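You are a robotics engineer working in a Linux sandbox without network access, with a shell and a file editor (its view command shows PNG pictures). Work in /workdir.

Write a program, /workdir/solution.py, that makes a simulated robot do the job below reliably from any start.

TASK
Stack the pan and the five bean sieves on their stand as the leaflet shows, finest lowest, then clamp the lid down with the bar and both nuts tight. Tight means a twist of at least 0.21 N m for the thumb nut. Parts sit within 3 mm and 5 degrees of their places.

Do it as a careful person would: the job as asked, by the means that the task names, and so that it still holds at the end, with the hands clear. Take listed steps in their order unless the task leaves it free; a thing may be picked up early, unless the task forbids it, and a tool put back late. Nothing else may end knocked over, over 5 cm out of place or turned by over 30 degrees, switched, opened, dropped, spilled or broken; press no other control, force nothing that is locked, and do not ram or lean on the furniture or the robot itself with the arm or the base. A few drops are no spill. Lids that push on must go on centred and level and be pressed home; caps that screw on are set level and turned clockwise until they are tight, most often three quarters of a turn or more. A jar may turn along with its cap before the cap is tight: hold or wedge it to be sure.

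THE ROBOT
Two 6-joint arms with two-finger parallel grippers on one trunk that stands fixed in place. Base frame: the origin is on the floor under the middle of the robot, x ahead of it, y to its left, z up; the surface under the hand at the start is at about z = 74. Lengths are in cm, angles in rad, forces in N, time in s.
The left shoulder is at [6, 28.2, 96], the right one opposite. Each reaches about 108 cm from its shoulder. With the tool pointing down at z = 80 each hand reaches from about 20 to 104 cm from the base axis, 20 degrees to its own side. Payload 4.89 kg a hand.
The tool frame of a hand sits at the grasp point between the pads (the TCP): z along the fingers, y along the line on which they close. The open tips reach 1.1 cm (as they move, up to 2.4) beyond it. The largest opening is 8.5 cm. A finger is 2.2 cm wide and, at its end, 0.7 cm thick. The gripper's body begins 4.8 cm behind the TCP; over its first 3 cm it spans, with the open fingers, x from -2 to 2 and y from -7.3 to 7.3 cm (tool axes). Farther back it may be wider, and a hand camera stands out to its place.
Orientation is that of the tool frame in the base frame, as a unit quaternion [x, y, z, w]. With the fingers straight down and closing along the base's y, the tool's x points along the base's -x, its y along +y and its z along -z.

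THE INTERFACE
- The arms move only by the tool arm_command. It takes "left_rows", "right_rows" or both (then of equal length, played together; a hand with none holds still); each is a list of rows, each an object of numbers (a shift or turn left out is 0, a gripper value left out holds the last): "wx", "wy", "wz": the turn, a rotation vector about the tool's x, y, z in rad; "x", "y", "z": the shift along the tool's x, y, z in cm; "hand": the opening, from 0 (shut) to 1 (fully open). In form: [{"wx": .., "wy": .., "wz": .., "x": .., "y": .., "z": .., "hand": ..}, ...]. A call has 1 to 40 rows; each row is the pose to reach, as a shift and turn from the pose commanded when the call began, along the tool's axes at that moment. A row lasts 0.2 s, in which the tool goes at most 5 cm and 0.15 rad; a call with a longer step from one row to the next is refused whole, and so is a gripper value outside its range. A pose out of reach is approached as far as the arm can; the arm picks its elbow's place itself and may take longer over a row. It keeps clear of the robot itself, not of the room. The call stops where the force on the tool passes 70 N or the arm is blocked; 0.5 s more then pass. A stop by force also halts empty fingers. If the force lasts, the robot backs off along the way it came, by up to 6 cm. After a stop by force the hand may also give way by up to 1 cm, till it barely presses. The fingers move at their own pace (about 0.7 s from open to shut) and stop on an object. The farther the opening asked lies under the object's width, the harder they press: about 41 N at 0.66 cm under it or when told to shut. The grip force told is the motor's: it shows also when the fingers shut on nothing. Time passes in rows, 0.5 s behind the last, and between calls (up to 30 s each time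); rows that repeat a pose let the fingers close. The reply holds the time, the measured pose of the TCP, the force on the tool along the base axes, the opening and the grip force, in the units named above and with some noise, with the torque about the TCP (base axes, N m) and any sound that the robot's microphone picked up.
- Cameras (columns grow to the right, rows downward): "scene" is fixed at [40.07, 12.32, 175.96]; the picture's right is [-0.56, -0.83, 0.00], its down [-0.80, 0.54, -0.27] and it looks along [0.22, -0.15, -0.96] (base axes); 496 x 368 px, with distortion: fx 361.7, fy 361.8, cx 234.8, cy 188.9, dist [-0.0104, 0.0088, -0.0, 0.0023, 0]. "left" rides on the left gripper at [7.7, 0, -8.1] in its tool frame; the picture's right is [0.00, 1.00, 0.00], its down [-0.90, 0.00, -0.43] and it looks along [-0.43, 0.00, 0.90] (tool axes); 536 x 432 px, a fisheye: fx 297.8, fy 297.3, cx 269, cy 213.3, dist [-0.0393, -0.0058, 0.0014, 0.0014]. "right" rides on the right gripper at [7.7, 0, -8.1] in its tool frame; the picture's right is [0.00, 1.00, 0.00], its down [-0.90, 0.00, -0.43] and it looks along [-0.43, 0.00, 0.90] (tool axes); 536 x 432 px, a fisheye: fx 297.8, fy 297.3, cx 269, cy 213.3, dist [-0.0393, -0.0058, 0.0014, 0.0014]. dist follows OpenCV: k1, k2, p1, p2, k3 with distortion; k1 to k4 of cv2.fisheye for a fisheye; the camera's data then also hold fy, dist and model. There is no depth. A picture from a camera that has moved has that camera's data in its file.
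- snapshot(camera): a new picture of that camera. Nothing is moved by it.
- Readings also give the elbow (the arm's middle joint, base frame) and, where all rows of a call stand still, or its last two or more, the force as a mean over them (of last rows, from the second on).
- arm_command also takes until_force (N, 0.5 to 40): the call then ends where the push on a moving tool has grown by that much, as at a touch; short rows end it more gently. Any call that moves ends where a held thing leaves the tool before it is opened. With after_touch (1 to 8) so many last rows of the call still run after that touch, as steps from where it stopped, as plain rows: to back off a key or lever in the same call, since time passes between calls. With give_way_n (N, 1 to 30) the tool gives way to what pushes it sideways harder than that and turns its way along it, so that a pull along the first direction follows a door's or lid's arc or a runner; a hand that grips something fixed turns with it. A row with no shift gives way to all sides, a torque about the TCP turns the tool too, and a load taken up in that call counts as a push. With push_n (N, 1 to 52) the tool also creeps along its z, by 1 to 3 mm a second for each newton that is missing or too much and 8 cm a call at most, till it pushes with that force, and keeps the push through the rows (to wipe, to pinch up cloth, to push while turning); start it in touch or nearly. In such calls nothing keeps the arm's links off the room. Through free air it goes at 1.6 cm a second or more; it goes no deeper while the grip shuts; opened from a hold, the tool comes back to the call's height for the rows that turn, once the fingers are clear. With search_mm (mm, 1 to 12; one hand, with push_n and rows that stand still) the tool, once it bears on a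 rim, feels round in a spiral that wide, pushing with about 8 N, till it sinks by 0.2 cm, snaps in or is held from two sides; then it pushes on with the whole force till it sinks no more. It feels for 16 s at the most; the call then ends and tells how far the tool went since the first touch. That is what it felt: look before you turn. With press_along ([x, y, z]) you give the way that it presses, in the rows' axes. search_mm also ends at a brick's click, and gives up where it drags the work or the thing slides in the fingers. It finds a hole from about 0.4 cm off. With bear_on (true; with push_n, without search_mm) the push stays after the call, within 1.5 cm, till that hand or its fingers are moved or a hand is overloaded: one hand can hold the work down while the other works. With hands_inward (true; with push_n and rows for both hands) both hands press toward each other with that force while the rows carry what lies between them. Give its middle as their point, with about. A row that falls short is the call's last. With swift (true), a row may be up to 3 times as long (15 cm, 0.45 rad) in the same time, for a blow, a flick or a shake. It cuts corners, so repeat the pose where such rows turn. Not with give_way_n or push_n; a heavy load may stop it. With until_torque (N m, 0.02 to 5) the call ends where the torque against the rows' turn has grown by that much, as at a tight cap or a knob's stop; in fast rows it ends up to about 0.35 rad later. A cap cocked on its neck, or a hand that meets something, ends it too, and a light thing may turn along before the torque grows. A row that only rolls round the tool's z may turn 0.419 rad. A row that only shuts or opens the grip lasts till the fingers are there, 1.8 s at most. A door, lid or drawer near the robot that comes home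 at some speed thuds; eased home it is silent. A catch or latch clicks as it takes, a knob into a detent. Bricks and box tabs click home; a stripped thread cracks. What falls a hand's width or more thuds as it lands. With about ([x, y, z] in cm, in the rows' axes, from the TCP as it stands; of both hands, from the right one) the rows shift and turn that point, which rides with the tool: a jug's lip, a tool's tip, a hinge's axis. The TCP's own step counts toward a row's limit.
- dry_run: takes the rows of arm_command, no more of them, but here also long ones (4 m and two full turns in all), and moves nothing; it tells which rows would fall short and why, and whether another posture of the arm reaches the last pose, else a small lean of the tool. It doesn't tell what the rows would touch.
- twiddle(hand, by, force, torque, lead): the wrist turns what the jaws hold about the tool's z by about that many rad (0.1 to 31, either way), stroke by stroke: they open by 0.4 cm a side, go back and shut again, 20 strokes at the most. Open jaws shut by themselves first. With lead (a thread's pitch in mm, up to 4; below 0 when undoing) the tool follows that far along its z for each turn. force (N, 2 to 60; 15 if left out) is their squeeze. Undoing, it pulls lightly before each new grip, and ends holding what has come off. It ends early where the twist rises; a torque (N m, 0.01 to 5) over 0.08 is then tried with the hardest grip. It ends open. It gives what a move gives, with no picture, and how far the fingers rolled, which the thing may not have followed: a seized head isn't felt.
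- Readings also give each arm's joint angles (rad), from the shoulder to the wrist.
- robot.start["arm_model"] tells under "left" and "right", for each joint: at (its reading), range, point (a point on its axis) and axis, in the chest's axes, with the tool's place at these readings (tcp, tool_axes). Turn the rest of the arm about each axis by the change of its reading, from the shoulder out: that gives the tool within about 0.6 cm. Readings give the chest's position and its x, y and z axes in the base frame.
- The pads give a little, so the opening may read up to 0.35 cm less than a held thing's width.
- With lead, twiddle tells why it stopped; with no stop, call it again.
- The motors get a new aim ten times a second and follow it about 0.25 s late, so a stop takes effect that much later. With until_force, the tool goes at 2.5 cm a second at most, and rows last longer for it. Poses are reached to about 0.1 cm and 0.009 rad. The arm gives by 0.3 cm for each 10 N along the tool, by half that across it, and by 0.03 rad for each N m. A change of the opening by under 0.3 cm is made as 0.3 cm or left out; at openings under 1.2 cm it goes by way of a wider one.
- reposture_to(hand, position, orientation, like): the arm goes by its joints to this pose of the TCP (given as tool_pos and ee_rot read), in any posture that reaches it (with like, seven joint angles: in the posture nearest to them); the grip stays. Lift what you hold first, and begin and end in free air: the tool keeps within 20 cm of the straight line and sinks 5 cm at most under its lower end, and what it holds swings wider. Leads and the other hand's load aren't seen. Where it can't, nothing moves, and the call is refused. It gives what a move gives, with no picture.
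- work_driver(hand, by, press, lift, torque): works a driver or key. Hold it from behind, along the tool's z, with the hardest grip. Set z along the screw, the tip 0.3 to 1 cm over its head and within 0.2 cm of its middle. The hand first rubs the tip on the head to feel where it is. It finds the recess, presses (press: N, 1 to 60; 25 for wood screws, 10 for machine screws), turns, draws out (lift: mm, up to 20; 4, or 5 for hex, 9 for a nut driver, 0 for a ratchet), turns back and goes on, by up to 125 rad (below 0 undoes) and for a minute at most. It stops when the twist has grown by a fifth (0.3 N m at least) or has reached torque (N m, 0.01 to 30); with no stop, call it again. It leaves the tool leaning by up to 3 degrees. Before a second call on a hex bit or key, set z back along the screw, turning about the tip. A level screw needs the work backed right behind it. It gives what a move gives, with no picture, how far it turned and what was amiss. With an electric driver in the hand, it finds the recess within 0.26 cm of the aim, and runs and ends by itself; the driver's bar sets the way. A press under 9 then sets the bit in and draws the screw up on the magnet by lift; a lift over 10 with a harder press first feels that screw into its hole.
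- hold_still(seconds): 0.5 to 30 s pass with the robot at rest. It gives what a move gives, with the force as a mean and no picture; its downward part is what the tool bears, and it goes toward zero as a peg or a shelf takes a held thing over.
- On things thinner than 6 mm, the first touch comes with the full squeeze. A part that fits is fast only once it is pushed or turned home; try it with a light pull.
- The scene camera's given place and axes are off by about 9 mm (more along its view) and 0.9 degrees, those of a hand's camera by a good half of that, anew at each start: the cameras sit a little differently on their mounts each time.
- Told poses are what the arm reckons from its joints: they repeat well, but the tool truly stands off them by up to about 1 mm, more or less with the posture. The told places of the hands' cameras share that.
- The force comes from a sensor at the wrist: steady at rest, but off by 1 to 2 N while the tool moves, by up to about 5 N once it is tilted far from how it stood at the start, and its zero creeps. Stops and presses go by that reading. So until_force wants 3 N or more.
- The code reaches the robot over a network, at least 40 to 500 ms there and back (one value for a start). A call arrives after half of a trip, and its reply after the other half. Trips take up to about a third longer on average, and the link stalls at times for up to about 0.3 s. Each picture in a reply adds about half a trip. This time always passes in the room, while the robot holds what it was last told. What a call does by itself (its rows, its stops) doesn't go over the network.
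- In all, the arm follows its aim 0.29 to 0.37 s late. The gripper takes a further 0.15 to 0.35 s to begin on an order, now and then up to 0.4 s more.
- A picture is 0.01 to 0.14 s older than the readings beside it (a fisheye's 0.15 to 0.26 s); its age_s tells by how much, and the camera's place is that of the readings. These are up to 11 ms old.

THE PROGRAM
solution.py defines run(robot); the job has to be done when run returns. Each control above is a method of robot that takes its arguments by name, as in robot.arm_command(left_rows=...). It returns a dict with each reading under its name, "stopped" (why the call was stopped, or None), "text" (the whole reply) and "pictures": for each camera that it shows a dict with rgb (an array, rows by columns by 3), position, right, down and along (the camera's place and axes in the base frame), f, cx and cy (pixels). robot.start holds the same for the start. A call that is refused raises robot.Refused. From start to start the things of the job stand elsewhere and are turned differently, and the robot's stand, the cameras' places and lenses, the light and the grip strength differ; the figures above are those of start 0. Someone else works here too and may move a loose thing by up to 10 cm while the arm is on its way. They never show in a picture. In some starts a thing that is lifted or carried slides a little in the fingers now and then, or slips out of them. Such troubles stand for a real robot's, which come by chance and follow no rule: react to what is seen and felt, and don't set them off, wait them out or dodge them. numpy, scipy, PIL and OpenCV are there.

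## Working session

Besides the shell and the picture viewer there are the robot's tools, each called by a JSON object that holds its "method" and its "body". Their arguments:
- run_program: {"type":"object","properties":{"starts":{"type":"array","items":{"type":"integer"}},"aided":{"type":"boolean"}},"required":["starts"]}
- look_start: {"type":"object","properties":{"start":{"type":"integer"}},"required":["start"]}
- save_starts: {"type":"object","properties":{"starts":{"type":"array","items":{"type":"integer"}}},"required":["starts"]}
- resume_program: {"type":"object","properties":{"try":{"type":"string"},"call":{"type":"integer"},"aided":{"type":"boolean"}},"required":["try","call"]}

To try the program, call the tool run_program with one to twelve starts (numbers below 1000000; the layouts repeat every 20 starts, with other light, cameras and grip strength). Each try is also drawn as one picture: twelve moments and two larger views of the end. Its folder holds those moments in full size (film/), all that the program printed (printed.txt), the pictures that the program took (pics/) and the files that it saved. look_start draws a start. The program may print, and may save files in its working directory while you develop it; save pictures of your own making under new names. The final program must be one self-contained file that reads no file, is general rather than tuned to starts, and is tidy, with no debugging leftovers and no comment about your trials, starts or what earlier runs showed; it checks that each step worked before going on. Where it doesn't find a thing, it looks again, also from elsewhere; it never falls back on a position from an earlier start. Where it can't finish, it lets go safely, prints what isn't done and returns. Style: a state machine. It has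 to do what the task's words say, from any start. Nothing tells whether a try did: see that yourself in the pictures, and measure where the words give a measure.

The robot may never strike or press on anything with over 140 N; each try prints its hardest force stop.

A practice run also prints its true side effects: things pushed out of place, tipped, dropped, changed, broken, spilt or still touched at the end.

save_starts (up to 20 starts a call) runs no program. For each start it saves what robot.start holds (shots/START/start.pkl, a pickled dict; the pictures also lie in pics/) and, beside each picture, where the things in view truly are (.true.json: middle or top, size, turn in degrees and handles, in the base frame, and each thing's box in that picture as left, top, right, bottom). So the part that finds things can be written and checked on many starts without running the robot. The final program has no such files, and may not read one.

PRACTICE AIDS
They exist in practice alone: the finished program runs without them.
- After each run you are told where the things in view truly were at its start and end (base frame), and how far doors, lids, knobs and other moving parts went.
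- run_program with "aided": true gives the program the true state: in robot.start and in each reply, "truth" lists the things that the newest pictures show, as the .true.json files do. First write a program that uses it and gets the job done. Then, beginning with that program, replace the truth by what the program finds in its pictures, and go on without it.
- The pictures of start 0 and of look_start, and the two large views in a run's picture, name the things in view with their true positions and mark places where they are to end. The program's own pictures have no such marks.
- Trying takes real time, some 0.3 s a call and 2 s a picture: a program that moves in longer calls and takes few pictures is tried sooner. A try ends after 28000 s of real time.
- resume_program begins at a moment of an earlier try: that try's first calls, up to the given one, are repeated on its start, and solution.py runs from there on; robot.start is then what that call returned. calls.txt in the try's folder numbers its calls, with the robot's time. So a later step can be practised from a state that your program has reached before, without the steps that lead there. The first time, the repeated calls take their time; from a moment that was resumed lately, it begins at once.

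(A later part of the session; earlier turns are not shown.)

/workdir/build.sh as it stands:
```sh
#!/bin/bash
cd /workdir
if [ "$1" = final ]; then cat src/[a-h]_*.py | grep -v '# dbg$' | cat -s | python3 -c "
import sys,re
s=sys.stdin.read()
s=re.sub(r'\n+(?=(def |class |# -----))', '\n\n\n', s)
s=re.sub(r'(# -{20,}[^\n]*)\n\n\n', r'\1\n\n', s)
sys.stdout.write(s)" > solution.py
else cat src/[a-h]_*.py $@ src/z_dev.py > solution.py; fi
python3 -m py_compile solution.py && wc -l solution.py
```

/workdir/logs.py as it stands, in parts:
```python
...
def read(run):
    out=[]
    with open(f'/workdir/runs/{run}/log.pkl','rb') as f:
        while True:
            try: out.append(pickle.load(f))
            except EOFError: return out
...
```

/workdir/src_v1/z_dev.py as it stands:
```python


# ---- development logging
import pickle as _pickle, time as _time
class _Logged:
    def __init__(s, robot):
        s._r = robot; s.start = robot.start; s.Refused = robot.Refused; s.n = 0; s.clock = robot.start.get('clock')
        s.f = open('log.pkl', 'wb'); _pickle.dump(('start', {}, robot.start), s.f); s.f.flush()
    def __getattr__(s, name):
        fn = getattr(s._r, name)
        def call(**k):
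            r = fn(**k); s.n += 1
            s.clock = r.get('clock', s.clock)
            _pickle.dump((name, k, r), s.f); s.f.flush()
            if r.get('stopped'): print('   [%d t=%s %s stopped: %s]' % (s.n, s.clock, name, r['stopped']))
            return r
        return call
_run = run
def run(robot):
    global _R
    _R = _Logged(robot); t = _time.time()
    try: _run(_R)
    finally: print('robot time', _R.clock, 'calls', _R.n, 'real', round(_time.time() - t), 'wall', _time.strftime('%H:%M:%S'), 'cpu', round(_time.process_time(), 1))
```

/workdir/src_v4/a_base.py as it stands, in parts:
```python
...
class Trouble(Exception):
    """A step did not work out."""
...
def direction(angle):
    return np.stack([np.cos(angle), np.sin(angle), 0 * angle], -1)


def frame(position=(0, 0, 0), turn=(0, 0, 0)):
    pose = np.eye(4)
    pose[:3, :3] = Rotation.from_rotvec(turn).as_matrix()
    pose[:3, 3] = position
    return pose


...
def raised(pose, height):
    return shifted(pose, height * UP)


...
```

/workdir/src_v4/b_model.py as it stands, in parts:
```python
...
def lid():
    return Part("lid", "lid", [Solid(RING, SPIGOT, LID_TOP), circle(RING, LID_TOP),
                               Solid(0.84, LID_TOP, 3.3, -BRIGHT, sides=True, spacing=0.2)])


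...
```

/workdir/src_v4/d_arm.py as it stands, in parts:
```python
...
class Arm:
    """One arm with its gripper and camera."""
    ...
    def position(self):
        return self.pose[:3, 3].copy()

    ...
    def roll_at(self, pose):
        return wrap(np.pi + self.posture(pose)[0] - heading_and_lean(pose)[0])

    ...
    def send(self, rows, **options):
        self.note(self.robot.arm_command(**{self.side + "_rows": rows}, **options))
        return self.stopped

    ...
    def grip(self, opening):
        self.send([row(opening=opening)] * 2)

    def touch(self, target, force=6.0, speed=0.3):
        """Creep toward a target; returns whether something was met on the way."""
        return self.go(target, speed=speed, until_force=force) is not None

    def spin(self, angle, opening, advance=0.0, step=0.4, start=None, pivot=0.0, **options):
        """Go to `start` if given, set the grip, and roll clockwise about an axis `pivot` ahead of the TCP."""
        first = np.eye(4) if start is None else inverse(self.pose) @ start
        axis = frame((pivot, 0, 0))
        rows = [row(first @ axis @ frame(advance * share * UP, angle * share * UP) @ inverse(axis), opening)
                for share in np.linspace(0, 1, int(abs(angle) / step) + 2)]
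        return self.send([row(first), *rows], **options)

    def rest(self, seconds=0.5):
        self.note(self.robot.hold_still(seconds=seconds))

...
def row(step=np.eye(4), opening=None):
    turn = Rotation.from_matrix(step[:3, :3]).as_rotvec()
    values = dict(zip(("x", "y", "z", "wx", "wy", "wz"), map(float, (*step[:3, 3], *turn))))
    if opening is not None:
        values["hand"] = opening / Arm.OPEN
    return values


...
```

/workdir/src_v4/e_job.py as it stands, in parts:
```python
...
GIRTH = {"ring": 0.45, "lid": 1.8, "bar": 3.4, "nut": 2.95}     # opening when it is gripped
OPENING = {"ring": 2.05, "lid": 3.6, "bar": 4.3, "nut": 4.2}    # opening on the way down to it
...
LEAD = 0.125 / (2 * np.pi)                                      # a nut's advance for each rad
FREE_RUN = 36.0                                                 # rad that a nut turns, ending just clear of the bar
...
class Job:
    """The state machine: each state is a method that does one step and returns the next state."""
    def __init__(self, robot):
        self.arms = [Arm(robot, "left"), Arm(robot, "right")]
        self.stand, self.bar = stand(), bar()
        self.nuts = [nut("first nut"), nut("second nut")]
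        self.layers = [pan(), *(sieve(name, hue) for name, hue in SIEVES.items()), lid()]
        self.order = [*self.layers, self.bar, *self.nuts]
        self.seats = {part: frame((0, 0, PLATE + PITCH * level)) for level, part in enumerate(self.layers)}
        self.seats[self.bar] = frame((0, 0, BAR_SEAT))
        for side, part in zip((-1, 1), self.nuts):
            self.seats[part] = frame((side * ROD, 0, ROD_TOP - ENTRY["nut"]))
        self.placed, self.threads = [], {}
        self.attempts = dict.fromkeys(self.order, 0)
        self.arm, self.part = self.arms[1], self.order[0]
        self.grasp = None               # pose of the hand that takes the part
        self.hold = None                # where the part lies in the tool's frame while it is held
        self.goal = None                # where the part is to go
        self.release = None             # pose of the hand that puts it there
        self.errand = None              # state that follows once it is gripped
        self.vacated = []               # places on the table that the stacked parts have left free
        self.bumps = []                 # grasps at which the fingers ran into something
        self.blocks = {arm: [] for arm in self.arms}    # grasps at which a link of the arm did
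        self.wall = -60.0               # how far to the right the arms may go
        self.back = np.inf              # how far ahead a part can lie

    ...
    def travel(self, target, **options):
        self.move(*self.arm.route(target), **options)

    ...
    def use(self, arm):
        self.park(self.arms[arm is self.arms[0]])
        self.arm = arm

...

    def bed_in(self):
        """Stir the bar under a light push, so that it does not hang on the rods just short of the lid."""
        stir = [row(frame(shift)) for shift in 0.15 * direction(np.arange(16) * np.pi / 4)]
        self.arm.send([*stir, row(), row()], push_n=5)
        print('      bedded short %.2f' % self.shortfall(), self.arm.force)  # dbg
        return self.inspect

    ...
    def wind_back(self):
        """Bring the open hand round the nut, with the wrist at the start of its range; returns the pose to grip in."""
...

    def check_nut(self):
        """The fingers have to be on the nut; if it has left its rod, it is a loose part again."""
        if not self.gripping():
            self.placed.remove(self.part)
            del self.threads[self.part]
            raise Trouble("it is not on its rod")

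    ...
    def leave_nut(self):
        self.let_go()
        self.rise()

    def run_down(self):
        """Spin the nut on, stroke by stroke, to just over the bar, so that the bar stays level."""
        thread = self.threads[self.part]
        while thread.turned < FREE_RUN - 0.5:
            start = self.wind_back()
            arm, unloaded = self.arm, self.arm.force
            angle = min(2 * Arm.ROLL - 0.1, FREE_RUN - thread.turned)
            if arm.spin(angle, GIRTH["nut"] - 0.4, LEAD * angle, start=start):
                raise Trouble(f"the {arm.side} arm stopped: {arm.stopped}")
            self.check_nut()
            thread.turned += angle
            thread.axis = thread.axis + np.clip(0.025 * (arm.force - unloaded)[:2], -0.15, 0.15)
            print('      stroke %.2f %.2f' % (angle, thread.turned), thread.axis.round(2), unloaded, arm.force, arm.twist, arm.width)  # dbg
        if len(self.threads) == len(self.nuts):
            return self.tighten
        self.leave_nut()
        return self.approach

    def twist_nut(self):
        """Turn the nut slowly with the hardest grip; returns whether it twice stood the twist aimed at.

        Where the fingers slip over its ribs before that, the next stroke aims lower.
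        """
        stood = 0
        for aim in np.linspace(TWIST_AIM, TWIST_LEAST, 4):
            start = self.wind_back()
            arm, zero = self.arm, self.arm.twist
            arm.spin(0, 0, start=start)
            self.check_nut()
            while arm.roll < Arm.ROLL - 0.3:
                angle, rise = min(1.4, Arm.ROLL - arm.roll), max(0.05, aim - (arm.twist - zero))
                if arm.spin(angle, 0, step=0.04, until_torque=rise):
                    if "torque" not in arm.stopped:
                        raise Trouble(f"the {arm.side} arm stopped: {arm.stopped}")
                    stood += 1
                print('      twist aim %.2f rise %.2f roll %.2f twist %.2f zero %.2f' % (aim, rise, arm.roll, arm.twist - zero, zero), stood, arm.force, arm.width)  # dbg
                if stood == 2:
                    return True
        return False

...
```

{"method": "resume_program", "body": {"try": "021_start66", "call": 205, "aided": true}}

```text
start 66: the program ran to its end; ended at 400 s after 17 calls; force stops 0; side effects: none; picture: runs/024_start66/film.png
truly, at the start (base frame, cm): sieve stand middle [69.5, -5.0, 85.1], turned -90.0 degrees; silver catch pan middle [83.1, -23.3, 75.8], turned 93.0 degrees; blue sieve middle [64.6, 25.0, 75.8], turned -90.0 degrees; green sieve middle [69.8, -31.2, 75.8], turned -172.0 degrees; yellow sieve middle [79.3, 23.1, 75.8], turned 174.0 degrees; orange sieve middle [83.1, 7.5, 75.8], turned -90.0 degrees; red sieve middle [63.9, 11.8, 75.8], turned -95.0 degrees; sieve lid middle [83.5, -9.5, 75.7], turned 90.0 degrees; black clamp bar middle [49.0, -2.9, 74.6], turned -13.0 degrees; thumb nut middle [59.6, -31.1, 74.8], turned 92.0 degrees; thumb nut middle [59.5, -38.9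, 74.8], turned -150.0 degrees; cork stopper middle [65.5, 35.0, 75.1], turned 90.0 degrees; cork stopper middle [72.3, 35.0, 75.1], turned 90.0 degrees; cork stopper middle [65.5, 41.8, 75.1], turned 90.0 degrees; cork stopper middle [72.3, 41.8, 75.1], turned 90.0 degrees; sieve leaflet middle [99.9, -5.0, 87.3], turned -90.0 degrees
truly, at the end (base frame, cm): sieve stand middle [69.5, -5.0, 85.1], turned -90.0 degrees; silver catch pan middle [69.5, -5.0, 77.8], turned 124.0 degrees; blue sieve middle [69.5, -5.0, 80.6], turned -121.0 degrees; green sieve middle [69.5, -4.9, 83.4], turned -127.0 degrees; yellow sieve middle [69.5, -4.9, 86.2], turned 143.0 degrees; orange sieve middle [69.4, -4.9, 89.0], turned -75.0 degrees; red sieve middle [69.4, -4.9, 91.8], turned -110.0 degrees; sieve lid middle [69.5, -4.9, 94.5], turned 89.0 degrees; black clamp bar middle [69.5, -4.9, 94.6], turned 90.0 degrees; thumb nut middle [59.6, -31.1, 74.8], turned 92.0 degrees; thumb nut middle [59.5, -38.9, 74.8], turned -150.0 degrees; sieve leaflet middle [99.9, -5.0, 87.3], turned -90.0 degrees; cork stopper middle [65.5, 41.8, 75.1], turned 90.0 degrees; cork stopper middle [65.5, 35.0, 75.1], turned 90.0 degrees
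open [69.54 -5.02 96.59] [-0.16  0.51 -0.19] 4.36 [('black cla', [69.5, -4.9, 94.6], [94.0, 95.2], 90.0, 0)]
rest [69.54 -5.02 96.58] [-0.26  0.52 -0.21] 4.36 [('black cla', [69.5, -4.9, 94.6], [94.0, 95.2], 90.0, 0)]
risen [ 69.53  -5.02 103.4 ] [ 0.1  0.1 -0.7] 4.36 [('black cla', [69.5, -4.9, 94.6], [94.0, 95.2], 90.0, 0)]
waited [ 69.54  -5.02 103.39] [-0.01  0.13 -0.67] 4.36 [('black cla', [69.5, -4.9, 94.6], [94.0, 95.2], 90.0, 0)]
stopped in row 27 (right hand): the force on the tool changed by as much as was asked; the commanded pose now lies on the row's line, as far along as the tool got
touched [69.54 -4.99 97.53] [0.1 0.1 0.2] 2.37 [('black cla', [69.5, -4.9, 94.6], [94.0, 95.2], 90.0, 0)]
pushed [69.56 -4.99 97.52] [-1.01 -0.34  9.02] 2.41 [('black cla', [69.5, -4.9, 94.6], [94.0, 95.2], 90.0, 0)]
risen [69.47 -5.03 99.93] [-0.4  0.1 -0.6] 2.37 [('black cla', [69.5, -4.9, 94.6], [94.0, 95.2], 90.0, 0)]
waited [69.48 -5.02 99.93] [-0.25 -0.13 -0.43] 2.37 [('black cla', [69.5, -4.9, 94.6], [94.0, 95.2], 90.0, 0)]
```

```bash
cd /workdir && cat > src/t_bar.py <<'E'

RESUME = ('021_start66', 205)
_send = Arm.send
def _probe(self, rows, **k):
    r = _send(self, rows, **k)
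    if self.robot.n >= 234:
        t = self.robot.snapshot(camera=self.side)['truth']; t = t['things'] if isinstance(t, dict) else t
        print('  T', len(rows), k, self.position, self.force, self.width, [(x['name'][:7], x['centre'], x['yaw'], x['tilt']) for x in t if 'clamp bar' in x['name'] or 'stand' in x['name'] or ('nut' in x['name'] and x['centre'][2] > 90)])
    return r
Arm.send = _probe
def _end(self):
    self.wind_back()
Job.run_down = _end
E
./build.sh src/t_bar.py
```

```text
1686 solution.py
```

{"method": "resume_program", "body": {"try": "021_start66", "call": 205, "aided": true}}

```text
start 66: the program ran to its end; ended at 454 s after 45 calls; force stops 0; side effects: none; picture: runs/025_start66/film.png
truly, at the start (base frame, cm): sieve stand middle [69.5, -5.0, 85.1], turned -90.0 degrees; silver catch pan middle [83.1, -23.3, 75.8], turned 93.0 degrees; blue sieve middle [64.6, 25.0, 75.8], turned -90.0 degrees; green sieve middle [69.8, -31.2, 75.8], turned -172.0 degrees; yellow sieve middle [79.3, 23.1, 75.8], turned 174.0 degrees; orange sieve middle [83.1, 7.5, 75.8], turned -90.0 degrees; red sieve middle [63.9, 11.8, 75.8], turned -95.0 degrees; sieve lid middle [83.5, -9.5, 75.7], turned 90.0 degrees; black clamp bar middle [49.0, -2.9, 74.6], turned -13.0 degrees; thumb nut middle [59.6, -31.1, 74.8], turned 92.0 degrees; thumb nut middle [59.5, -38.9, 74.8], turned -150.0 degrees; cork stopper middle [65.5, 35.0, 75.1], turned 90.0 degrees; cork stopper middle [72.3, 35.0, 75.1], turned 90.0 degrees; cork stopper middle [65.5, 41.8, 75.1], turned 90.0 degrees; cork stopper middle [72.3, 41.8, 75.1], turned 90.0 degrees; sieve leaflet middle [99.9, -5.0, 87.3], turned -90.0 degrees
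truly, at the end (base frame, cm): sieve stand middle [69.5, -5.0, 85.1], turned -90.0 degrees; silver catch pan middle [69.5, -5.0, 77.8], turned 124.0 degrees; blue sieve middle [69.5, -5.0, 80.6], turned -121.0 degrees; green sieve middle [69.5, -4.9, 83.4], turned -127.0 degrees; yellow sieve middle [69.5, -4.9, 86.2], turned 143.0 degrees; orange sieve middle [69.4, -4.9, 89.0], turned -75.0 degrees; red sieve middle [69.4, -4.9, 91.8], turned -110.0 degrees; sieve lid middle [69.5, -4.9, 94.5], turned 89.0 degrees; black clamp bar middle [69.5, -4.9, 94.6], turned 90.0 degrees; thumb nut middle [69.5, 2.6, 96.7], turned -15.0 degrees; thumb nut middle [59.5, -38.9, 74.8], turned -150.0 degrees; sieve leaflet middle [99.9, -5.0, 87.3], turned -90.0 degrees; cork stopper middle [72.3, 35.0, 75.1], turned 90.0 degrees; cork stopper middle [65.5, 35.0, 75.1], turned 90.0 degrees; cork stopper middle [79.1, 35.0, 75.1], turned 90.0 degrees; cork stopper middle [65.5, 41.8, 75.1], turned 90.0 degrees
228
        way up (65.44 -38.23 74.00 t 0.0 0.0 y 0.0) 0.88 31 8 1 4 7 11 2 1 -2 1 5 6 1 3 2 9 6 -2
      in hand first nut (-0.08 0.09 2.77 t 0.2 0.3 y 179.7) 0.91 | loose (-0.11 0.08 2.80 t 0.8 0.8 y 179.7) 0.94 
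== sight first nut right t 425.8 call 231
      in hand first nut (-0.13 0.13 2.77 t 0.2 0.3 y 179.7) 0.91 | loose (-0.14 0.13 2.78 t 0.7 0.4 y 179.7) 0.92 
      stand (69.43 -4.97 74.00 t 0.0 0.0 y 90.0) None
      mark rod (69.38 2.65 96.30 t 0.0 0.0 y 89.7) 0.7741935483870968 off [-0.08  0.03  0.  ]
== lower first nut right t 432.2 call 234
  T 4 {} [ 69.44   2.52 102.59] [-0.1  0.5 -0.7] 2.92 [('sieve s', [69.5, -5.0, 85.1], -90.0, 0), ('black c', [69.5, -4.9, 94.6], 90.0, 0), ('thumb n', [69.5, 2.6, 100.6], 132.0, 1)]
      in hand first nut (-0.15 0.12 2.77 t 0.2 0.3 y 179.7) 0.89 | loose (-0.14 0.11 2.74 t 0.4 0.8 y 179.7) 0.89 
  T 5 {} [69.38  2.46 99.68] [-0.1  0.2 -1. ] 2.92 [('sieve s', [69.5, -5.0, 85.1], -90.0, 0), ('black c', [69.5, -4.9, 94.6], 90.0, 0), ('thumb n', [69.4, 2.5, 97.7], 131.0, 1)]
   [241 t=440.0 stopped in row 8 (right hand): the force on the tool changed by as much as was asked; the ]
  T 9 {'until_force': 6.0} [69.44  2.51 98.69] [-0.2  0.5  0.1] 2.89 [('sieve s', [69.5, -5.0, 85.1], -90.0, 0), ('black c', [69.5, -4.9, 94.6], 90.0, 0), ('thumb n', [69.5, 2.6, 96.7], 134.0, 0)]
      touched True short 0.02 [0.11 0.05] [-0.2  0.5  0.1]
== mount_nut first nut right t 440.0 call 242
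  T 21 {'push_n': 6} [69.55  2.65 98.62] [-1.7 -1.7  5.1] 2.89 [('sieve s', [69.5, -5.0, 85.1], -90.0, 0), ('black c', [69.5, -4.9, 94.6], 90.0, 0), ('thumb n', [69.5, 2.6, 96.7], -14.0, 0)]
      pushed 2.6 [69.55  2.65 98.62] [-1.7 -1.7  5.1] 0.04
  T 5 {} [69.55  2.65 98.62] [-1.09 -0.31 -5.22] 2.89 [('sieve s', [69.5, -5.0, 85.1], -90.0, 0), ('black c', [69.5, -4.9, 94.6], 90.0, 0), ('thumb n', [69.5, 2.6, 96.7], -15.0, 0)]
      pull 0.0 [-1.09 -0.31 -5.22] 2.89
  T 2 {} [69.56  2.65 98.61] [-2.4 -0.2  3.5] 2.89 [('sieve s', [69.5, -5.0, 85.1], -90.0, 0), ('black c', [69.5, -4.9, 94.6], 90.0, 0), ('thumb n', [69.5, 2.6, 96.7], -15.0, 0)]
== start_thread first nut right t 448.7 call 248
== _end first nut right t 448.7 call 248
  T 16 {} [69.54  2.74 98.41] [-0.4 -0.3 -0.2] 4.24 [('sieve s', [69.5, -5.0, 85.1], -90.0, 0), ('black c', [69.5, -4.9, 94.6], 90.0, 0), ('thumb n', [69.5, 2.6, 96.7], -15.0, 0)]
Not done: the second nut is not in place; the first nut is not tight.
robot time 453.3 calls 250 real 243 wall 05:39:59 cpu 28.3
```

```bash
cd /workdir && python3 - <<'E'
def sub(p,pairs):
    s=open(p).read()
    for a,b in pairs:
        assert s.count(a)==1,(p,a)
        s=s.replace(a,b)
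    open(p,'w').write(s)
sub('src/e_job.py',[
('''        self.vacated = []  ''','''        self.bedding = None             # the arm and its pose that bedded the bar in, until that is done again
        self.vacated = []  '''),
('''    def bed_in(self):
        """Stir the bar under a light push, so that it does not hang on the rods just short of the lid."""
        stir = [row(frame(shift)) for shift in 0.15 * direction(np.arange(16) * np.pi / 4)]
        self.arm.send([*stir, row(), row()], push_n=5)
''','''    def bed_in(self):
        """Stir the bar under a light push, so that it does not hang on the rods just short of the lid."""
        self.bedding = (self.arm, self.arm.pose)
        self.arm.stir()
'''),
('''            if arm.spin(angle, GIRTH["nut"] - 0.4, LEAD * angle, start=start):
                raise Trouble(f"the {arm.side} arm stopped: {arm.stopped}")
            self.check_nut()
            thread.turned += angle
''','''            resisted = self.screw(angle, GIRTH["nut"] - 0.4, 0.16, advance=LEAD * angle, start=start)
            self.check_nut()
            thread.turned += arm.roll - arm.roll_at(start) if resisted else angle
            if resisted and self.bedding:
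                return self.free_bar
'''),
('''    def twist_nut(self):
''','''    def free_bar(self):
        """A nut has met the bar early, so the bar hangs on the rods: ease the nut off and bed the bar in again."""
        (arm, grasp), self.bedding = self.bedding, None
        self.arm.spin(1.5 - self.arm.roll, OPENING["nut"])
        self.arm.spin(-3.0, 0)
        self.threads[self.part].turned -= 3.0
        self.leave_nut()
        self.use(arm)
        self.travel(raised(grasp, 3), opening=OPENING["bar"])
        if not arm.touch(grasp, speed=0.5):
            arm.grip(0)
            arm.stir()
            print('      bedded again', arm.position - grasp[:3, 3], arm.force, arm.width)  # dbg
        self.leave_nut()
        return self.run_down

    def twist_nut(self):
'''),
('''                if arm.spin(angle, 0, step=0.04, until_torque=rise):
                    if "torque" not in arm.stopped:
                        raise Trouble(f"the {arm.side} arm stopped: {arm.stopped}")
                    stood += 1
''','''                stood += self.screw(angle, 0, rise, step=0.04)
'''),
('''    def check_nut(self):
''','''    def screw(self, angle, opening, rise, **options):
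        """Turn the nut on; returns whether the twist rose by that much before the stroke's end."""
        stopped = self.arm.spin(angle, opening, until_torque=rise, **options)
        if stopped and "torque" not in stopped:
            raise Trouble(f"the {self.arm.side} arm stopped: {stopped}")
        return bool(stopped)

    def check_nut(self):
''')])
sub('src/d_arm.py',[
('''    def rest(self, seconds=0.5):
''','''    def stir(self):
        """Go round in small circles under a light push."""
        circles = [row(frame(shift)) for shift in 0.15 * direction(np.arange(16) * np.pi / 4)]
        self.send([*circles, row(), row()], push_n=5)

    def rest(self, seconds=0.5):
''')])
E
grep -n -A22 "def run_down" src/e_job.py
```

```text
658:    def run_down(self):
659-        """Spin the nut on, stroke by stroke, to just over the bar, so that the bar stays level."""
660-        thread = self.threads[self.part]
661-        while thread.turned < FREE_RUN - 0.5:
662-            start = self.wind_back()
663-            arm, unloaded = self.arm, self.arm.force
664-            angle = min(2 * Arm.ROLL - 0.1, FREE_RUN - thread.turned)
665-            resisted = self.screw(angle, GIRTH["nut"] - 0.4, 0.16, advance=LEAD * angle, start=start)
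666-            self.check_nut()
667-            thread.turned += arm.roll - arm.roll_at(start) if resisted else angle
668-            if resisted and self.bedding:
669-                return self.free_bar
670-            thread.axis = thread.axis + np.clip(0.025 * (arm.force - unloaded)[:2], -0.15, 0.15)
671-            print('      stroke %.2f %.2f' % (angle, thread.turned), thread.axis.round(2), unloaded, arm.force, arm.twist, arm.width)  # dbg
672-        if len(self.threads) == len(self.nuts):
673-            return self.tighten
674-        self.leave_nut()
675-        return self.approach
676-
677-    def free_bar(self):
678-        """A nut has met the bar early, so the bar hangs on the rods: ease the nut off and bed the bar in again."""
679-        (arm, grasp), self.bedding = self.bedding, None
680-        self.arm.spin(1.5 - self.arm.roll, OPENING["nut"])
```

```bash
cd /workdir && python3 - <<'E'
p='src/e_job.py'; s=open(p).read()
a='''            thread.turned += arm.roll - arm.roll_at(start) if resisted else angle
            if resisted and self.bedding:
'''
b='''            thread.turned += max(1.0, arm.roll - arm.roll_at(start)) if resisted else angle
            if resisted and self.bedding and thread.turned > FREE_RUN / 2:
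'''
assert a in s; open(p,'w').write(s.replace(a,b))
E
cat > src/t_bar.py <<'E'

RESUME = ('021_start66', 242)
_check = Job.check_nut
def _probe(self):
    arm = self.arm; stopped = arm.stopped
    if arm.robot.n >= 242:
        t = arm.robot.snapshot(camera=arm.side)['truth']; t = t['things'] if isinstance(t, dict) else t
        print('  T', [(x['centre'], x['yaw']) for x in t if 'clamp bar' in x['name'] or ('nut' in x['name'] and x['centre'][2] > 90)], arm.position[2], arm.roll)
    return _check(self)
Job.check_nut = _probe
E
python3 mock.py 3 2>&1 | tail -2; ./build.sh src/t_bar.py
```

```text
Done: pan, sieves and lid are stacked, and the bar is clamped with both nuts tight.
490.79999999998415 182
1710 solution.py
```

{"method": "resume_program", "body": {"try": "021_start66", "call": 242, "aided": true}}

```text
start 66: the program ran to its end; ended at 731 s after 95 calls; force stops 0; side effects: none; picture: runs/026_start66/film.png
truly, at the start (base frame, cm): sieve stand middle [69.5, -5.0, 85.1], turned -90.0 degrees; silver catch pan middle [83.1, -23.3, 75.8], turned 93.0 degrees; blue sieve middle [64.6, 25.0, 75.8], turned -90.0 degrees; green sieve middle [69.8, -31.2, 75.8], turned -172.0 degrees; yellow sieve middle [79.3, 23.1, 75.8], turned 174.0 degrees; orange sieve middle [83.1, 7.5, 75.8], turned -90.0 degrees; red sieve middle [63.9, 11.8, 75.8], turned -95.0 degrees; sieve lid middle [83.5, -9.5, 75.7], turned 90.0 degrees; black clamp bar middle [49.0, -2.9, 74.6], turned -13.0 degrees; thumb nut middle [59.6, -31.1, 74.8], turned 92.0 degrees; thumb nut middle [59.5, -38.9, 74.8], turned -150.0 degrees; cork stopper middle [65.5, 35.0, 75.1], turned 90.0 degrees; cork stopper middle [72.3, 35.0, 75.1], turned 90.0 degrees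; cork stopper middle [65.5, 41.8, 75.1], turned 90.0 degrees; cork stopper middle [72.3, 41.8, 75.1], turned 90.0 degrees; sieve leaflet middle [99.9, -5.0, 87.3], turned -90.0 degrees
truly, at the end (base frame, cm): sieve stand middle [69.5, -5.0, 85.1], turned -90.0 degrees; silver catch pan middle [69.5, -5.0, 77.8], turned 124.0 degrees; blue sieve middle [69.5, -5.0, 80.6], turned -121.0 degrees; green sieve middle [69.5, -4.9, 83.4], turned -127.0 degrees; yellow sieve middle [69.5, -4.9, 86.2], turned 143.0 degrees; orange sieve middle [69.4, -4.9, 89.0], turned -75.0 degrees; red sieve middle [69.5, -4.8, 91.8], turned -110.0 degrees; sieve lid middle [69.5, -4.8, 94.5], turned 89.0 degrees; black clamp bar middle [69.5, -4.9, 94.7], turned 90.0 degrees; thumb nut middle [69.5, 2.6, 96.1], turned 6.0 degrees; thumb nut middle [69.5, -12.6, 96.1], turned 113.0 degrees; cork stopper middle [65.5, 41.8, 75.1], turned 90.0 degrees; cork stopper middle [65.5, 35.0, 75.1], turned 90.0 degrees
), ([69.5, -12.6, 96.1], 119.0)] 97.99 2.592
      stroke 5.40 36.00 [ 69.47 -12.64] [-0.4  0.1 -0.2] [-2.8  0.3  0.6] 0.14 2.92
== tighten second nut right t 609.5 call 300
  T [([69.5, -4.9, 94.7], 90.0), ([69.5, 2.6, 96.1], 10.0), ([69.5, -12.6, 96.1], 119.0)] 97.97 -2.8
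      twist aim 0.36 rise 0.36 roll -1.41 twist 0.27 zero 0.00 0 [ 0.  -0.1  0.3] 2.96
   [305 t=630.2 stopped in row 15 (right hand): the torque grew by the amount asked; the commanded pose is]
      twist aim 0.36 rise 0.09 roll -0.97 twist -0.03 zero 0.00 1 [ 0.   0.2 -0.2] 2.92
      twist aim 0.36 rise 0.39 roll 0.42 twist 0.14 zero 0.00 1 [-0.8 -0.1 -0.1] 3.0
   [307 t=643.5 stopped in row 10 (right hand): the torque grew by the amount asked; the commanded pose is]
      twist aim 0.36 rise 0.22 roll 0.63 twist -0.15 zero 0.00 2 [-0.5  0.5 -0.1] 2.92
      seated second nut (0.05 -0.07 0.06 t 0.2 0.1 y -0.0) 0.8947368421052632
  T [([69.5, -4.9, 94.7], 90.0), ([69.5, 2.6, 96.1], 10.0), ([69.5, -12.6, 96.1], 115.0)] 98.02 -2.801
      twist aim 0.36 rise 0.41 roll -1.41 twist 0.26 zero 0.00 0 [-0.6 -0.1  0.5] 2.96
   [318 t=675.7 stopped in row 15 (right hand): the torque grew by the amount asked; the commanded pose is]
      twist aim 0.36 rise 0.10 roll -0.98 twist -0.18 zero 0.00 1 [-0.7  0.7 -0.3] 2.92
      twist aim 0.36 rise 0.54 roll 0.41 twist 0.10 zero 0.00 1 [-1.6  3.4  0.1] 3.0
   [320 t=688.7 stopped in row 10 (right hand): the torque grew by the amount asked; the commanded pose is]
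      twist aim 0.36 rise 0.26 roll 0.62 twist -0.04 zero 0.00 2 [ 0.2  1.7 -0.2] 2.92
      seated first nut (0.06 0.02 0.10 t 0.0 0.2 y -0.0) 0.9078947368421053
  T [([69.5, -4.9, 94.7], 90.0), ([69.5, 2.6, 96.1], 6.0), ([69.5, -12.6, 96.1], 115.0)] 97.94 -2.794
   [330 t=709.6 stopped in row 11 (right hand): the torque grew by the amount asked; the commanded pose is]
      twist aim 0.36 rise 0.34 roll -2.51 twist -0.08 zero 0.00 1 [-0.2  0.8 -0.6] 2.92
      twist aim 0.36 rise 0.44 roll -1.13 twist 0.14 zero 0.00 1 [0.1 0.1 0.2] 2.96
   [332 t=722.9 stopped in row 9 (right hand): the torque grew by the amount asked; the commanded pose is ]
      twist aim 0.36 rise 0.22 roll -0.92 twist -0.07 zero 0.00 2 [-0.1 -0.7 -0.2] 2.92
      seated second nut (0.02 0.02 0.23 t -1.0 0.5 y 0.0) 0.8552631578947368
== finish second nut right t 727.3 call 336
Done: pan, sieves and lid are stacked, and the bar is clamped with both nuts tight.
robot time 730.9 calls 337 real 936 wall 05:58:11 cpu 29.9
```

```bash
cd /workdir && grep "  T \|stroke\|== \|stopped" runs/026_start66/printed.txt | cut -c1-150 | sed -n '9,16p;28,36p'; cat src/t_torque.py; ls runs | tr '\n' ' '
```

```text
  T [([69.5, -4.9, 94.7], 90.0), ([69.5, 2.6, 96.2], 149.0)] 98.21 2.798
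      stroke 5.60 25.00 [69.47  2.6 ] [-0.6  0.6 -0.5] [-0.6  1.3 -0.8] 0.03 2.92
  T [([69.5, -4.9, 94.7], 90.0), ([69.5, 2.6, 96.1], -172.0)] 98.11 2.803
      stroke 5.60 30.60 [69.49  2.51] [-0.9  0.3 -0.6] [ 0.2 -3.1 -0.8] 0.04 2.96
  T [([69.5, -4.9, 94.7], 90.0), ([69.5, 2.6, 96.1], 10.0)] 98.06 2.602
      stroke 5.40 36.00 [69.48  2.51] [-0.1  0.4  0. ] [-0.6  0.4 -0.2] 0.08 2.92
== approach first nut right t 512.6 call 262
== take second nut right t 519.3 call 265
  T [([69.5, -4.9, 94.7], 90.0), ([69.5, 2.6, 96.1], 10.0), ([69.5, -12.6, 96.3], -151.0)] 98.29 2.801
      stroke 5.60 19.40 [ 69.52 -12.62] [-0.6  0.  -0.4] [ 0.3 -0.2 -0.5] 0.03 3.0
  T [([69.5, -4.9, 94.7], 90.0), ([69.5, 2.6, 96.1], 10.0), ([69.5, -12.6, 96.2], -111.0)] 98.25 2.803
      stroke 5.60 25.00 [ 69.53 -12.63] [-0.6  0.  -0.3] [-0.1 -0.3 -0.4] 0.02 2.96
  T [([69.5, -4.9, 94.7], 90.0), ([69.5, 2.6, 96.1], 10.0), ([69.5, -12.6, 96.1], -72.0)] 98.05 2.803
      stroke 5.60 30.60 [ 69.53 -12.64] [-0.4  0.  -0.3] [-0.3 -0.6 -0.3] 0.02 2.89
  T [([69.5, -4.9, 94.7], 90.0), ([69.5, 2.6, 96.1], 10.0), ([69.5, -12.6, 96.1], 119.0)] 97.99 2.592
      stroke 5.40 36.00 [ 69.47 -12.64] [-0.4  0.1 -0.2] [-2.8  0.3  0.6] 0.14 2.92
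== tighten second nut right t 609.5 call 300

def run(robot):
    st = dict(robot.start)
    st['arm_model'] = {s: {'point': [[6.0, y, 0.0]]} for s, y in (('left', 42), ('right', -42))}
    import pickle
    st['arm_model'] = ARM_MODEL
    robot.start = st
    arm = Arm(robot, 'right')
    rods = [np.array([68.5, -16.6, 95.25]), np.array([69.57, -1.42, 95.15])]
    def yaws():
        r = robot.snapshot(camera='right'); t = r['truth']; t = t['things'] if isinstance(t, dict) else t
        return [(x['centre'][1], x['yaw'], x['foot_top_z'][0]) for x in t if 'nut' in x['name']], [(x['centre'], x['yaw']) for x in t if 'stand' in x['name']]
    def over(i, roll=-1.5):
        p = hand_pose(rods[i] + 2.8 * UP, 0)
        p = hand_pose(rods[i] + 2.8 * UP, np.pi + arm.posture(p)[0] - roll)
        arm.go(*arm.route(p, 101), opening=4.2)
    def extra(r):
        return [l for l in r['text'].split('\n') if not l.startswith(('left', 'chest', 'right_ee', 'right_joint', 'right_elbow', 'right joints'))]
    def yaw(i): return [y[1] for y in yaws()[0] if abs(y[0] - rods[i][1]) < 1]
    for i in (0, 1):
        over(i); r = robot.twiddle(hand='right', by=6, torque=0.15, lead=1.25); arm.note(r); print('TW', i, yaw(i))
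    for rnd in range(3):
        for i in (0, 1):
            over(i); arm.grip(0); arm.rest(); print('nut', i, 'round', rnd, yaw(i), arm.roll, 'tw', arm.twist, arm.width)
            for k in range(5):
                arm.spin(0.14, 0, step=0.03); t0 = arm.twist
                if k == 4:
                    arm.rest(3)
                print('   roll %.0f' % np.degrees(arm.roll + 1.5), t0, arm.twist, arm.width, arm.force, yaw(i))
            arm.grip(4.2)
    for T in (0.6, 0.9, 1.5):
        for i in (0, 1):
            over(i)
            r = robot.twiddle(hand='right', by=3, torque=T, lead=1.25); arm.note(r)
            print('TWIDDLE', i, T, extra(r)[7:]); print('after', yaws(), arm.roll)
002_start12 003_start0 004_start0 005_start0 006_start0 007_start1 007_start10 007_start12 007_start15 007_start16 007_start2 007_start3 007_start7 008_start0 008_start2 008_start3 008_start5 009_start0 010_start0 011_start11 012_start21 012_start27 012_start29 012_start38 013_start22 013_start23 013_start24 013_start25 013_start26 013_start28 013_start30 013_start33 014_start28 015_start28 016_start0 016_start10 016_start3 016_start4 017_start40 017_start47 017_start49 017_start51 017_start52 017_start54 017_start55 017_start56 018_start52 019_start1001 019_start1002 019_start1005 019_start1008 019_start1012 019_start1014 019_start1017 019_start1019 020_start1023 020_start1024 020_start1026 020_start1027 020_start1029 020_start1030 020_start1034 020_start1039 021_start60 021_start61 021_start62 021_start63 021_start64 021_start65 021_start66 021_start67 022_start66 023_start66 024_start66 025_start66 026_start66 
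```

```bash
cd /workdir && for r in 009_start0 010_start0; do echo $r; cut -c1-170 runs/$r/printed.txt | head -48; done; cut -c1-170 runs/014_start28/printed.txt | tail -36
```

```text
009_start0
before ([(-16.6, -27.0, 95.2), (-1.4, 67.0, 95.2)], [([69.0, -9.0, 85.1], -94.0)]) -1.494
   [3 t=702.9 twiddle stopped: the twist at the wrist rose to the torque asked for]
TWIDDLE 0 0.15 ['clock: 702.9', 'right_tool_pos: [68.47, -16.56, 98.05]', 'right_wrist_force: [0.4, -0.2, -0.2]', 'right_mean force: [0.22, -0.24, -0.08]', 'right_torque:
after ([(-16.6, -160.0, 95.2), (-1.4, 67.0, 95.2)], [([69.0, -9.0, 85.1], -94.0)]) -0.243
before ([(-16.6, -160.0, 95.2), (-1.4, 67.0, 95.2)], [([69.0, -9.0, 85.1], -94.0)]) -1.496
   [7 t=720.3 twiddle stopped: the twist at the wrist rose to the torque asked for]
TWIDDLE 1 0.15 ['clock: 720.3', 'right_tool_pos: [69.58, -1.44, 98.0]', 'right_wrist_force: [-0.1, -0.3, 0.1]', 'right_mean force: [0.12, -0.35, 0.27]', 'right_torque: [0
after ([(-16.6, -160.0, 95.2), (-1.4, 64.0, 95.2)], [([69.0, -9.0, 85.1], -94.0)]) -1.492
before ([(-16.6, -160.0, 95.2), (-1.4, 64.0, 95.2)], [([69.0, -9.0, 85.1], -94.0)]) -1.492
   [11 t=735.7 twiddle stopped: the twist at the wrist rose to the torque asked for]
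TWIDDLE 0 0.3 ['clock: 735.7', 'right_tool_pos: [68.49, -16.61, 98.1]', 'right_wrist_force: [0.2, -0.6, 0.1]', 'right_mean force: [0.33, -0.41, 0.13]', 'right_torque: [0.
after ([(-16.6, -170.0, 95.2), (-1.4, 64.0, 95.2)], [([69.0, -9.0, 85.1], -94.0)]) -1.307
before ([(-16.6, -170.0, 95.2), (-1.4, 64.0, 95.2)], [([69.0, -9.0, 85.1], -94.0)]) -1.496
   [15 t=751.6 twiddle stopped: the twist at the wrist rose to the torque asked for]
TWIDDLE 1 0.3 ['clock: 751.6', 'right_tool_pos: [69.57, -1.44, 97.89]', 'right_wrist_force: [0.3, -0.1, 0.0]', 'right_mean force: [0.21, -0.21, -0.11]', 'right_torque: [0
after ([(-16.6, -170.0, 95.2), (-1.4, 50.0, 95.2)], [([69.0, -9.0, 85.1], -94.0)]) -1.281
before ([(-16.6, -170.0, 95.2), (-1.4, 50.0, 95.2)], [([69.0, -9.0, 85.1], -94.0)]) -1.494 tw -0.02 3.0
   [21 t=758.4 arm_command stopped: stopped in row 2 (right hand): the torque grew by the amount asked; the commanded pose is now the measured one]
SPIN 0 0.25 rolled 1.7 -0.24 [1.4 0.5 0.2] 2.97 True
after ([(-16.6, -167.0, 95.2), (-1.4, 50.0, 95.2)], [([69.0, -9.0, 85.1], -94.0)])
open ([(-16.6, -166.0, 95.2), (-1.4, 50.0, 95.2)], [([69.0, -9.0, 85.1], -94.0)])
before ([(-16.6, -166.0, 95.2), (-1.4, 50.0, 95.2)], [([69.0, -9.0, 85.1], -94.0)]) -1.492 tw -0.01 3.0
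   [29 t=767.8 arm_command stopped: stopped in row 2 (right hand): the torque grew by the amount asked; the commanded pose is now the measured one]
SPIN 1 0.25 rolled 1.5 -0.25 [1.9 0.9 0.3] 3.0 True
after ([(-16.6, -166.0, 95.2), (-1.4, 49.0, 95.2)], [([69.0, -9.0, 85.1], -94.0)])
open ([(-16.6, -166.0, 95.2), (-1.4, 49.0, 95.2)], [([69.0, -9.0, 85.1], -94.0)])
before ([(-16.6, -166.0, 95.2), (-1.4, 49.0, 95.2)], [([69.0, -9.0, 85.1], -94.0)]) -1.497 tw -0.03 2.97
   [37 t=777.4 arm_command stopped: stopped in row 4 (right hand): the torque grew by the amount asked; the commanded pose is now the measured one]
SPIN 0 0.35 rolled 13.6 -0.27 [-0.4  0.1  0.2] 2.88 True
after ([(-16.6, -172.0, 95.2), (-1.4, 49.0, 95.2)], [([69.0, -9.0, 85.1], -94.0)])
open ([(-16.6, -172.0, 95.2), (-1.4, 49.0, 95.2)], [([69.0, -9.0, 85.1], -94.0)])
before ([(-16.6, -172.0, 95.2), (-1.4, 49.0, 95.2)], [([69.0, -9.0, 85.1], -94.0)]) -1.496 tw -0.01 3.0
   [45 t=787.0 arm_command stopped: stopped in row 5 (right hand): the torque grew by the amount asked; the commanded pose is now the measured one]
SPIN 1 0.35 rolled 16.0 -0.27 [-1.   0.6 -0.1] 2.88 True
after ([(-16.6, -172.0, 95.2), (-1.4, 47.0, 95.2)], [([69.0, -9.0, 85.1], -94.0)])
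open ([(-16.6, -172.0, 95.2), (-1.4, 47.0, 95.2)], [([69.0, -9.0, 85.1], -94.0)])
before ([(-16.6, -172.0, 95.2), (-1.4, 47.0, 95.2)], [([69.0, -9.0, 85.1], -94.0)]) -1.492 tw 0.03 3.0
   [53 t=799.2 arm_command stopped: stopped in row 11 (right hand): the torque grew by the amount asked; the commanded pose is now the measured one]
SPIN 0 0.5 rolled 52.2 -0.33 [0.  0.1 0.4] 2.91 True
after ([(-16.6, 150.0, 95.2), (-1.4, 47.0, 95.2)], [([69.0, -9.0, 85.1], -94.0)])
open ([(-16.6, 150.0, 95.2), (-1.4, 47.0, 95.2)], [([69.0, -9.0, 85.1], -94.0)])
before ([(-16.6, 150.0, 95.2), (-1.4, 47.0, 95.2)], [([69.0, -9.0, 85.1], -94.0)]) -1.497 tw 0.03 3.0
   [61 t=812.5 arm_command stopped: stopped in row 10 (right hand): the torque grew by the amount asked; the commanded pose is now the measured one]
SPIN 1 0.5 rolled 42.9 -0.45 [0.1 0.  0.2] 2.88 True
after ([(-16.6, 150.0, 95.2), (-1.4, 20.0, 95.2)], [([69.0, -9.0, 85.1], -94.0)])
open ([(-16.6, 150.0, 95.2), (-1.4, 20.0, 95.2)], [([69.0, -9.0, 85.1], -94.0)])
before ([(-16.6, 150.0, 95.2), (-1.4, 20.0, 95.2)], [([69.0, -9.0, 85.1], -94.0)]) -1.494 tw 0.12 2.97
SPIN 0 0.7 rolled 85.0 0.42 [-0.2 -1.3  0.4] 3.0 False
010_start0
   [2 t=702.2 twiddle stopped: the twist at the wrist rose to the torque asked for]
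TW 0 [-156.0]
   [5 t=719.1 twiddle stopped: the twist at the wrist rose to the torque asked for]
TW 1 [64.0]
nut 0 round 0 [-156.0] -1.492 tw 0.06 2.91
   roll 8 0.25 0.25 2.91 [-0.9 -0.7  3.5] [-164.0]
   roll 16 0.3 0.3 2.91 [-0.3  0.   1. ] [-172.0]
   roll 24 0.3 0.3 2.91 [-1.7 -0.9  0.8] [-179.0]
   roll 32 0.39 0.39 2.91 [-2.   0.5  1.5] [173.0]
   roll 40 0.26 0.2 2.91 [ 0.17 -0.61  0.35] [164.0]
nut 1 round 0 [64.0] -1.499 tw 0.03 2.91
   roll 7 0.3 0.3 2.91 [ 4.5 -1.1  0.2] [57.0]
   roll 15 0.34 0.34 2.91 [ 0.4 -1.1  0.2] [49.0]
   roll 23 0.41 0.41 2.91 [-2.1 -1.   1.3] [42.0]
   roll 31 0.43 0.43 2.91 [-1.5 -0.1  1. ] [34.0]
   roll 40 0.32 0.21 2.91 [ 0.01 -0.51  0.51] [26.0]
nut 0 round 1 [164.0] -1.497 tw -0.07 2.97
   roll 7 0.34 0.34 2.88 [-0.1 -0.5  0.5] [164.0]
   roll 15 0.49 0.49 2.91 [1.2 0.2 0.3] [158.0]
   roll 23 0.55 0.55 2.91 [-0.8 -0.6  1.1] [151.0]
   roll 31 0.57 0.57 2.91 [-0.8  0.1  1.1] [143.0]
   roll 40 0.52 0.21 2.91 [-0.05 -0.49  0.74] [136.0]
nut 1 round 1 [26.0] -1.492 tw -0.03 2.97
   roll 7 0.35 0.35 2.88 [ 0.7  0.1 -0.1] [26.0]
   roll 15 0.49 0.49 2.91 [1.  0.  0.1] [20.0]
   roll 23 0.54 0.54 2.91 [3.1 2.4 0.1] [13.0]
   roll 31 0.56 0.56 2.91 [-0.1 -0.3  0.8] [6.0]
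   roll 40 0.45 0.16 2.97 [ 0.22 -0.31  0.84] [0.0]
nut 0 round 2 [136.0] -1.497 tw -0.09 2.97
   roll 7 0.42 0.42 2.91 [0.3 0.  0.3] [135.0]
   roll 15 0.5 0.5 2.97 [-2.9  1.1  0.4] [135.0]
   roll 23 0.32 0.32 3.0 [ 0.9 -0.3  0.4] [134.0]
   roll 32 0.19 0.19 2.97 [-0.4 -0.6 -0.2] [134.0]
   roll 40 0.44 0.27 2.91 [-4.03  1.14  0.56] [134.0]
nut 1 round 2 [0.0] -1.489 tw -0.09 2.91
   roll 7 0.6 0.6 2.91 [-2.7 -2.6  0. ] [-1.0]
   roll 15 0.62 0.62 2.97 [-5.2 -1.7 -0.2] [-7.0]
   roll 24 0.44 0.44 3.0 [-5.5 -3.  -0.2] [-8.0]
   roll 32 0.22 0.22 2.97 [-5.6 -1.8  0.2] [-8.0]
   roll 41 0.27 -0.03 2.88 [-3.38  0.53  0.16] [-8.0]
TWIDDLE 0 0.6 ['fingers rolled: 3.002', 'strokes: 3']
after ([(-16.6, 131.0, 95.2), (-1.4, -8.0, 95.2)], [([69.0, -9.0, 85.1], -94.0)]) 1.555
   [108 t=893.4 twiddle stopped: the twist at the wrist rose to the torque asked for]
TWIDDLE 1 0.6 ['fingers rolled: 0.122', 'strokes: 2', 'stopped: the twist at the wrist rose to the torque asked for']
after ([(-16.6, 131.0, 95.2), (-1.4, -8.0, 95.2)], [([69.0, -9.0, 85.1], -94.0)]) -1.213
TWIDDLE 0 0.9 ['fingers rolled: 3.002', 'strokes: 2']
after ([(-16.6, 130.0, 95.2), (-1.4, -8.0, 95.2)], [([69.0, -9.0, 85.1], -94.0)]) 1.503
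TWIDDLE 1 0.9 ['fingers rolled: 3.002', 'strokes: 2']
home (64.84 -20.61 96.65 t 0.1 0.2 y 90.0) [ 0.03  0.21 -1.17] [([64.8, -20.5, 85.1], [74.0, 96.3], -90.0, 0), ([64.9, -20.6, 94.7], [94.1, 95.3], -90.0, 0)]
pushed (64.85 -20.59 96.59 t 0.1 0.2 y 90.0) [-0.69 -0.15  3.22]
(-1, 0, 0) 0.05 [-0.01  0.01 -0.06] [1.37 0.75 4.  ]
(-1, 0, 0) 0.1 [-0.07  0.   -0.07] [2.21 1.34 4.11]
(-1, 0, 0) 0.15 [-0.12  0.   -0.07] [2.71 1.59 3.95]
(-1, 0, 0) 0.2 [-0.11  0.01 -0.06] [6.47 3.05 3.67]
(-1, 0, 0) 0.25 [-0.12  0.01 -0.06] [10.33  1.72  3.51]
(-1, 0, 0) 0.1 [-0.1   0.01 -0.06] [9.56 2.04 3.01]
(-1, 0, 0) 0 [-0.09  0.01 -0.06] [5.69 3.11 3.97]
[([64.8, -20.5, 85.1], [74.0, 96.3], -90.0, 0), ([64.7, -20.6, 94.6], [94.0, 95.2], -90.0, 0)]
(0, 1, 0) 0.05 [-0.08  0.01 -0.05] [3.2  2.11 4.23]
(0, 1, 0) 0.1 [-0.07  0.04 -0.06] [ 1.3  -1.75  4.06]
(0, 1, 0) 0.15 [-0.06  0.05 -0.06] [ 1.5  -1.73  3.05]
(0, 1, 0) 0.2 [-0.05  0.22 -0.05] [-0.54 -2.26  3.3 ]
(0, 1, 0) 0.25 [-0.05  0.22 -0.05] [-1.01 -3.71  3.59]
(0, 1, 0) 0.1 [ 0.    0.22 -0.05] [-0.71 -1.39  3.46]
(0, 1, 0) 0 [ 0.05  0.08 -0.04] [-0.28  1.57  3.74]
[([64.8, -20.5, 85.1], [74.0, 96.3], -90.0, 0), ([64.9, -20.5, 94.6], [94.0, 95.2], -90.0, 0)]
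(1, 0, 0) 0.05 [ 0.06  0.06 -0.04] [0.08 1.53 3.43]
(1, 0, 0) 0.1 [ 0.06  0.   -0.06] [-0.82  2.86  2.46]
(1, 0, 0) 0.15 [ 0.09  0.   -0.06] [-3.77  3.85  3.79]
(1, 0, 0) 0.2 [ 0.09  0.01 -0.07] [-6.31  2.69  4.29]
(1, 0, 0) 0.25 [ 0.1   0.01 -0.06] [-10.21   3.78   3.83]
(1, 0, 0) 0.1 [ 0.09  0.01 -0.06] [-10.88   3.64   3.05]
(1, 0, 0) 0 [ 0.07  0.01 -0.07] [-8.56  5.06  2.51]
[([64.8, -20.5, 85.1], [74.0, 96.3], -90.0, 0), ([64.9, -20.6, 94.6], [94.0, 95.2], -90.0, 0)]
(0, -1, 0) 0.05 [ 0.06  0.   -0.07] [-5.86  6.21  2.67]
(0, -1, 0) 0.1 [ 0.07  0.   -0.07] [-5.94  7.45  2.72]
(0, -1, 0) 0.15 [ 0.04  0.   -0.07] [-2.16 13.39  3.53]
(0, -1, 0) 0.2 [ 0.05 -0.03 -0.05] [ 0.16 16.87  3.38]
(0, -1, 0) 0.25 [ 0.04 -0.18 -0.01] [ 0.52 20.01  3.62]
(0, -1, 0) 0.1 [ 0.06 -0.09 -0.06] [ 1.27 19.64  2.63]
(0, -1, 0) 0 [ 0.05 -0.04 -0.08] [ 2.81 18.43  2.94]
[([64.8, -20.5, 85.1], [74.0, 96.3], -90.0, 0), ([64.9, -20.6, 94.6], [94.0, 95.2], -90.0, 0)]
Not done: the bar is not in place; the first nut is not in place; the second nut is not in place.
robot time 387.3 calls 235 real 223 wall 23:59:17 cpu 21.2
```

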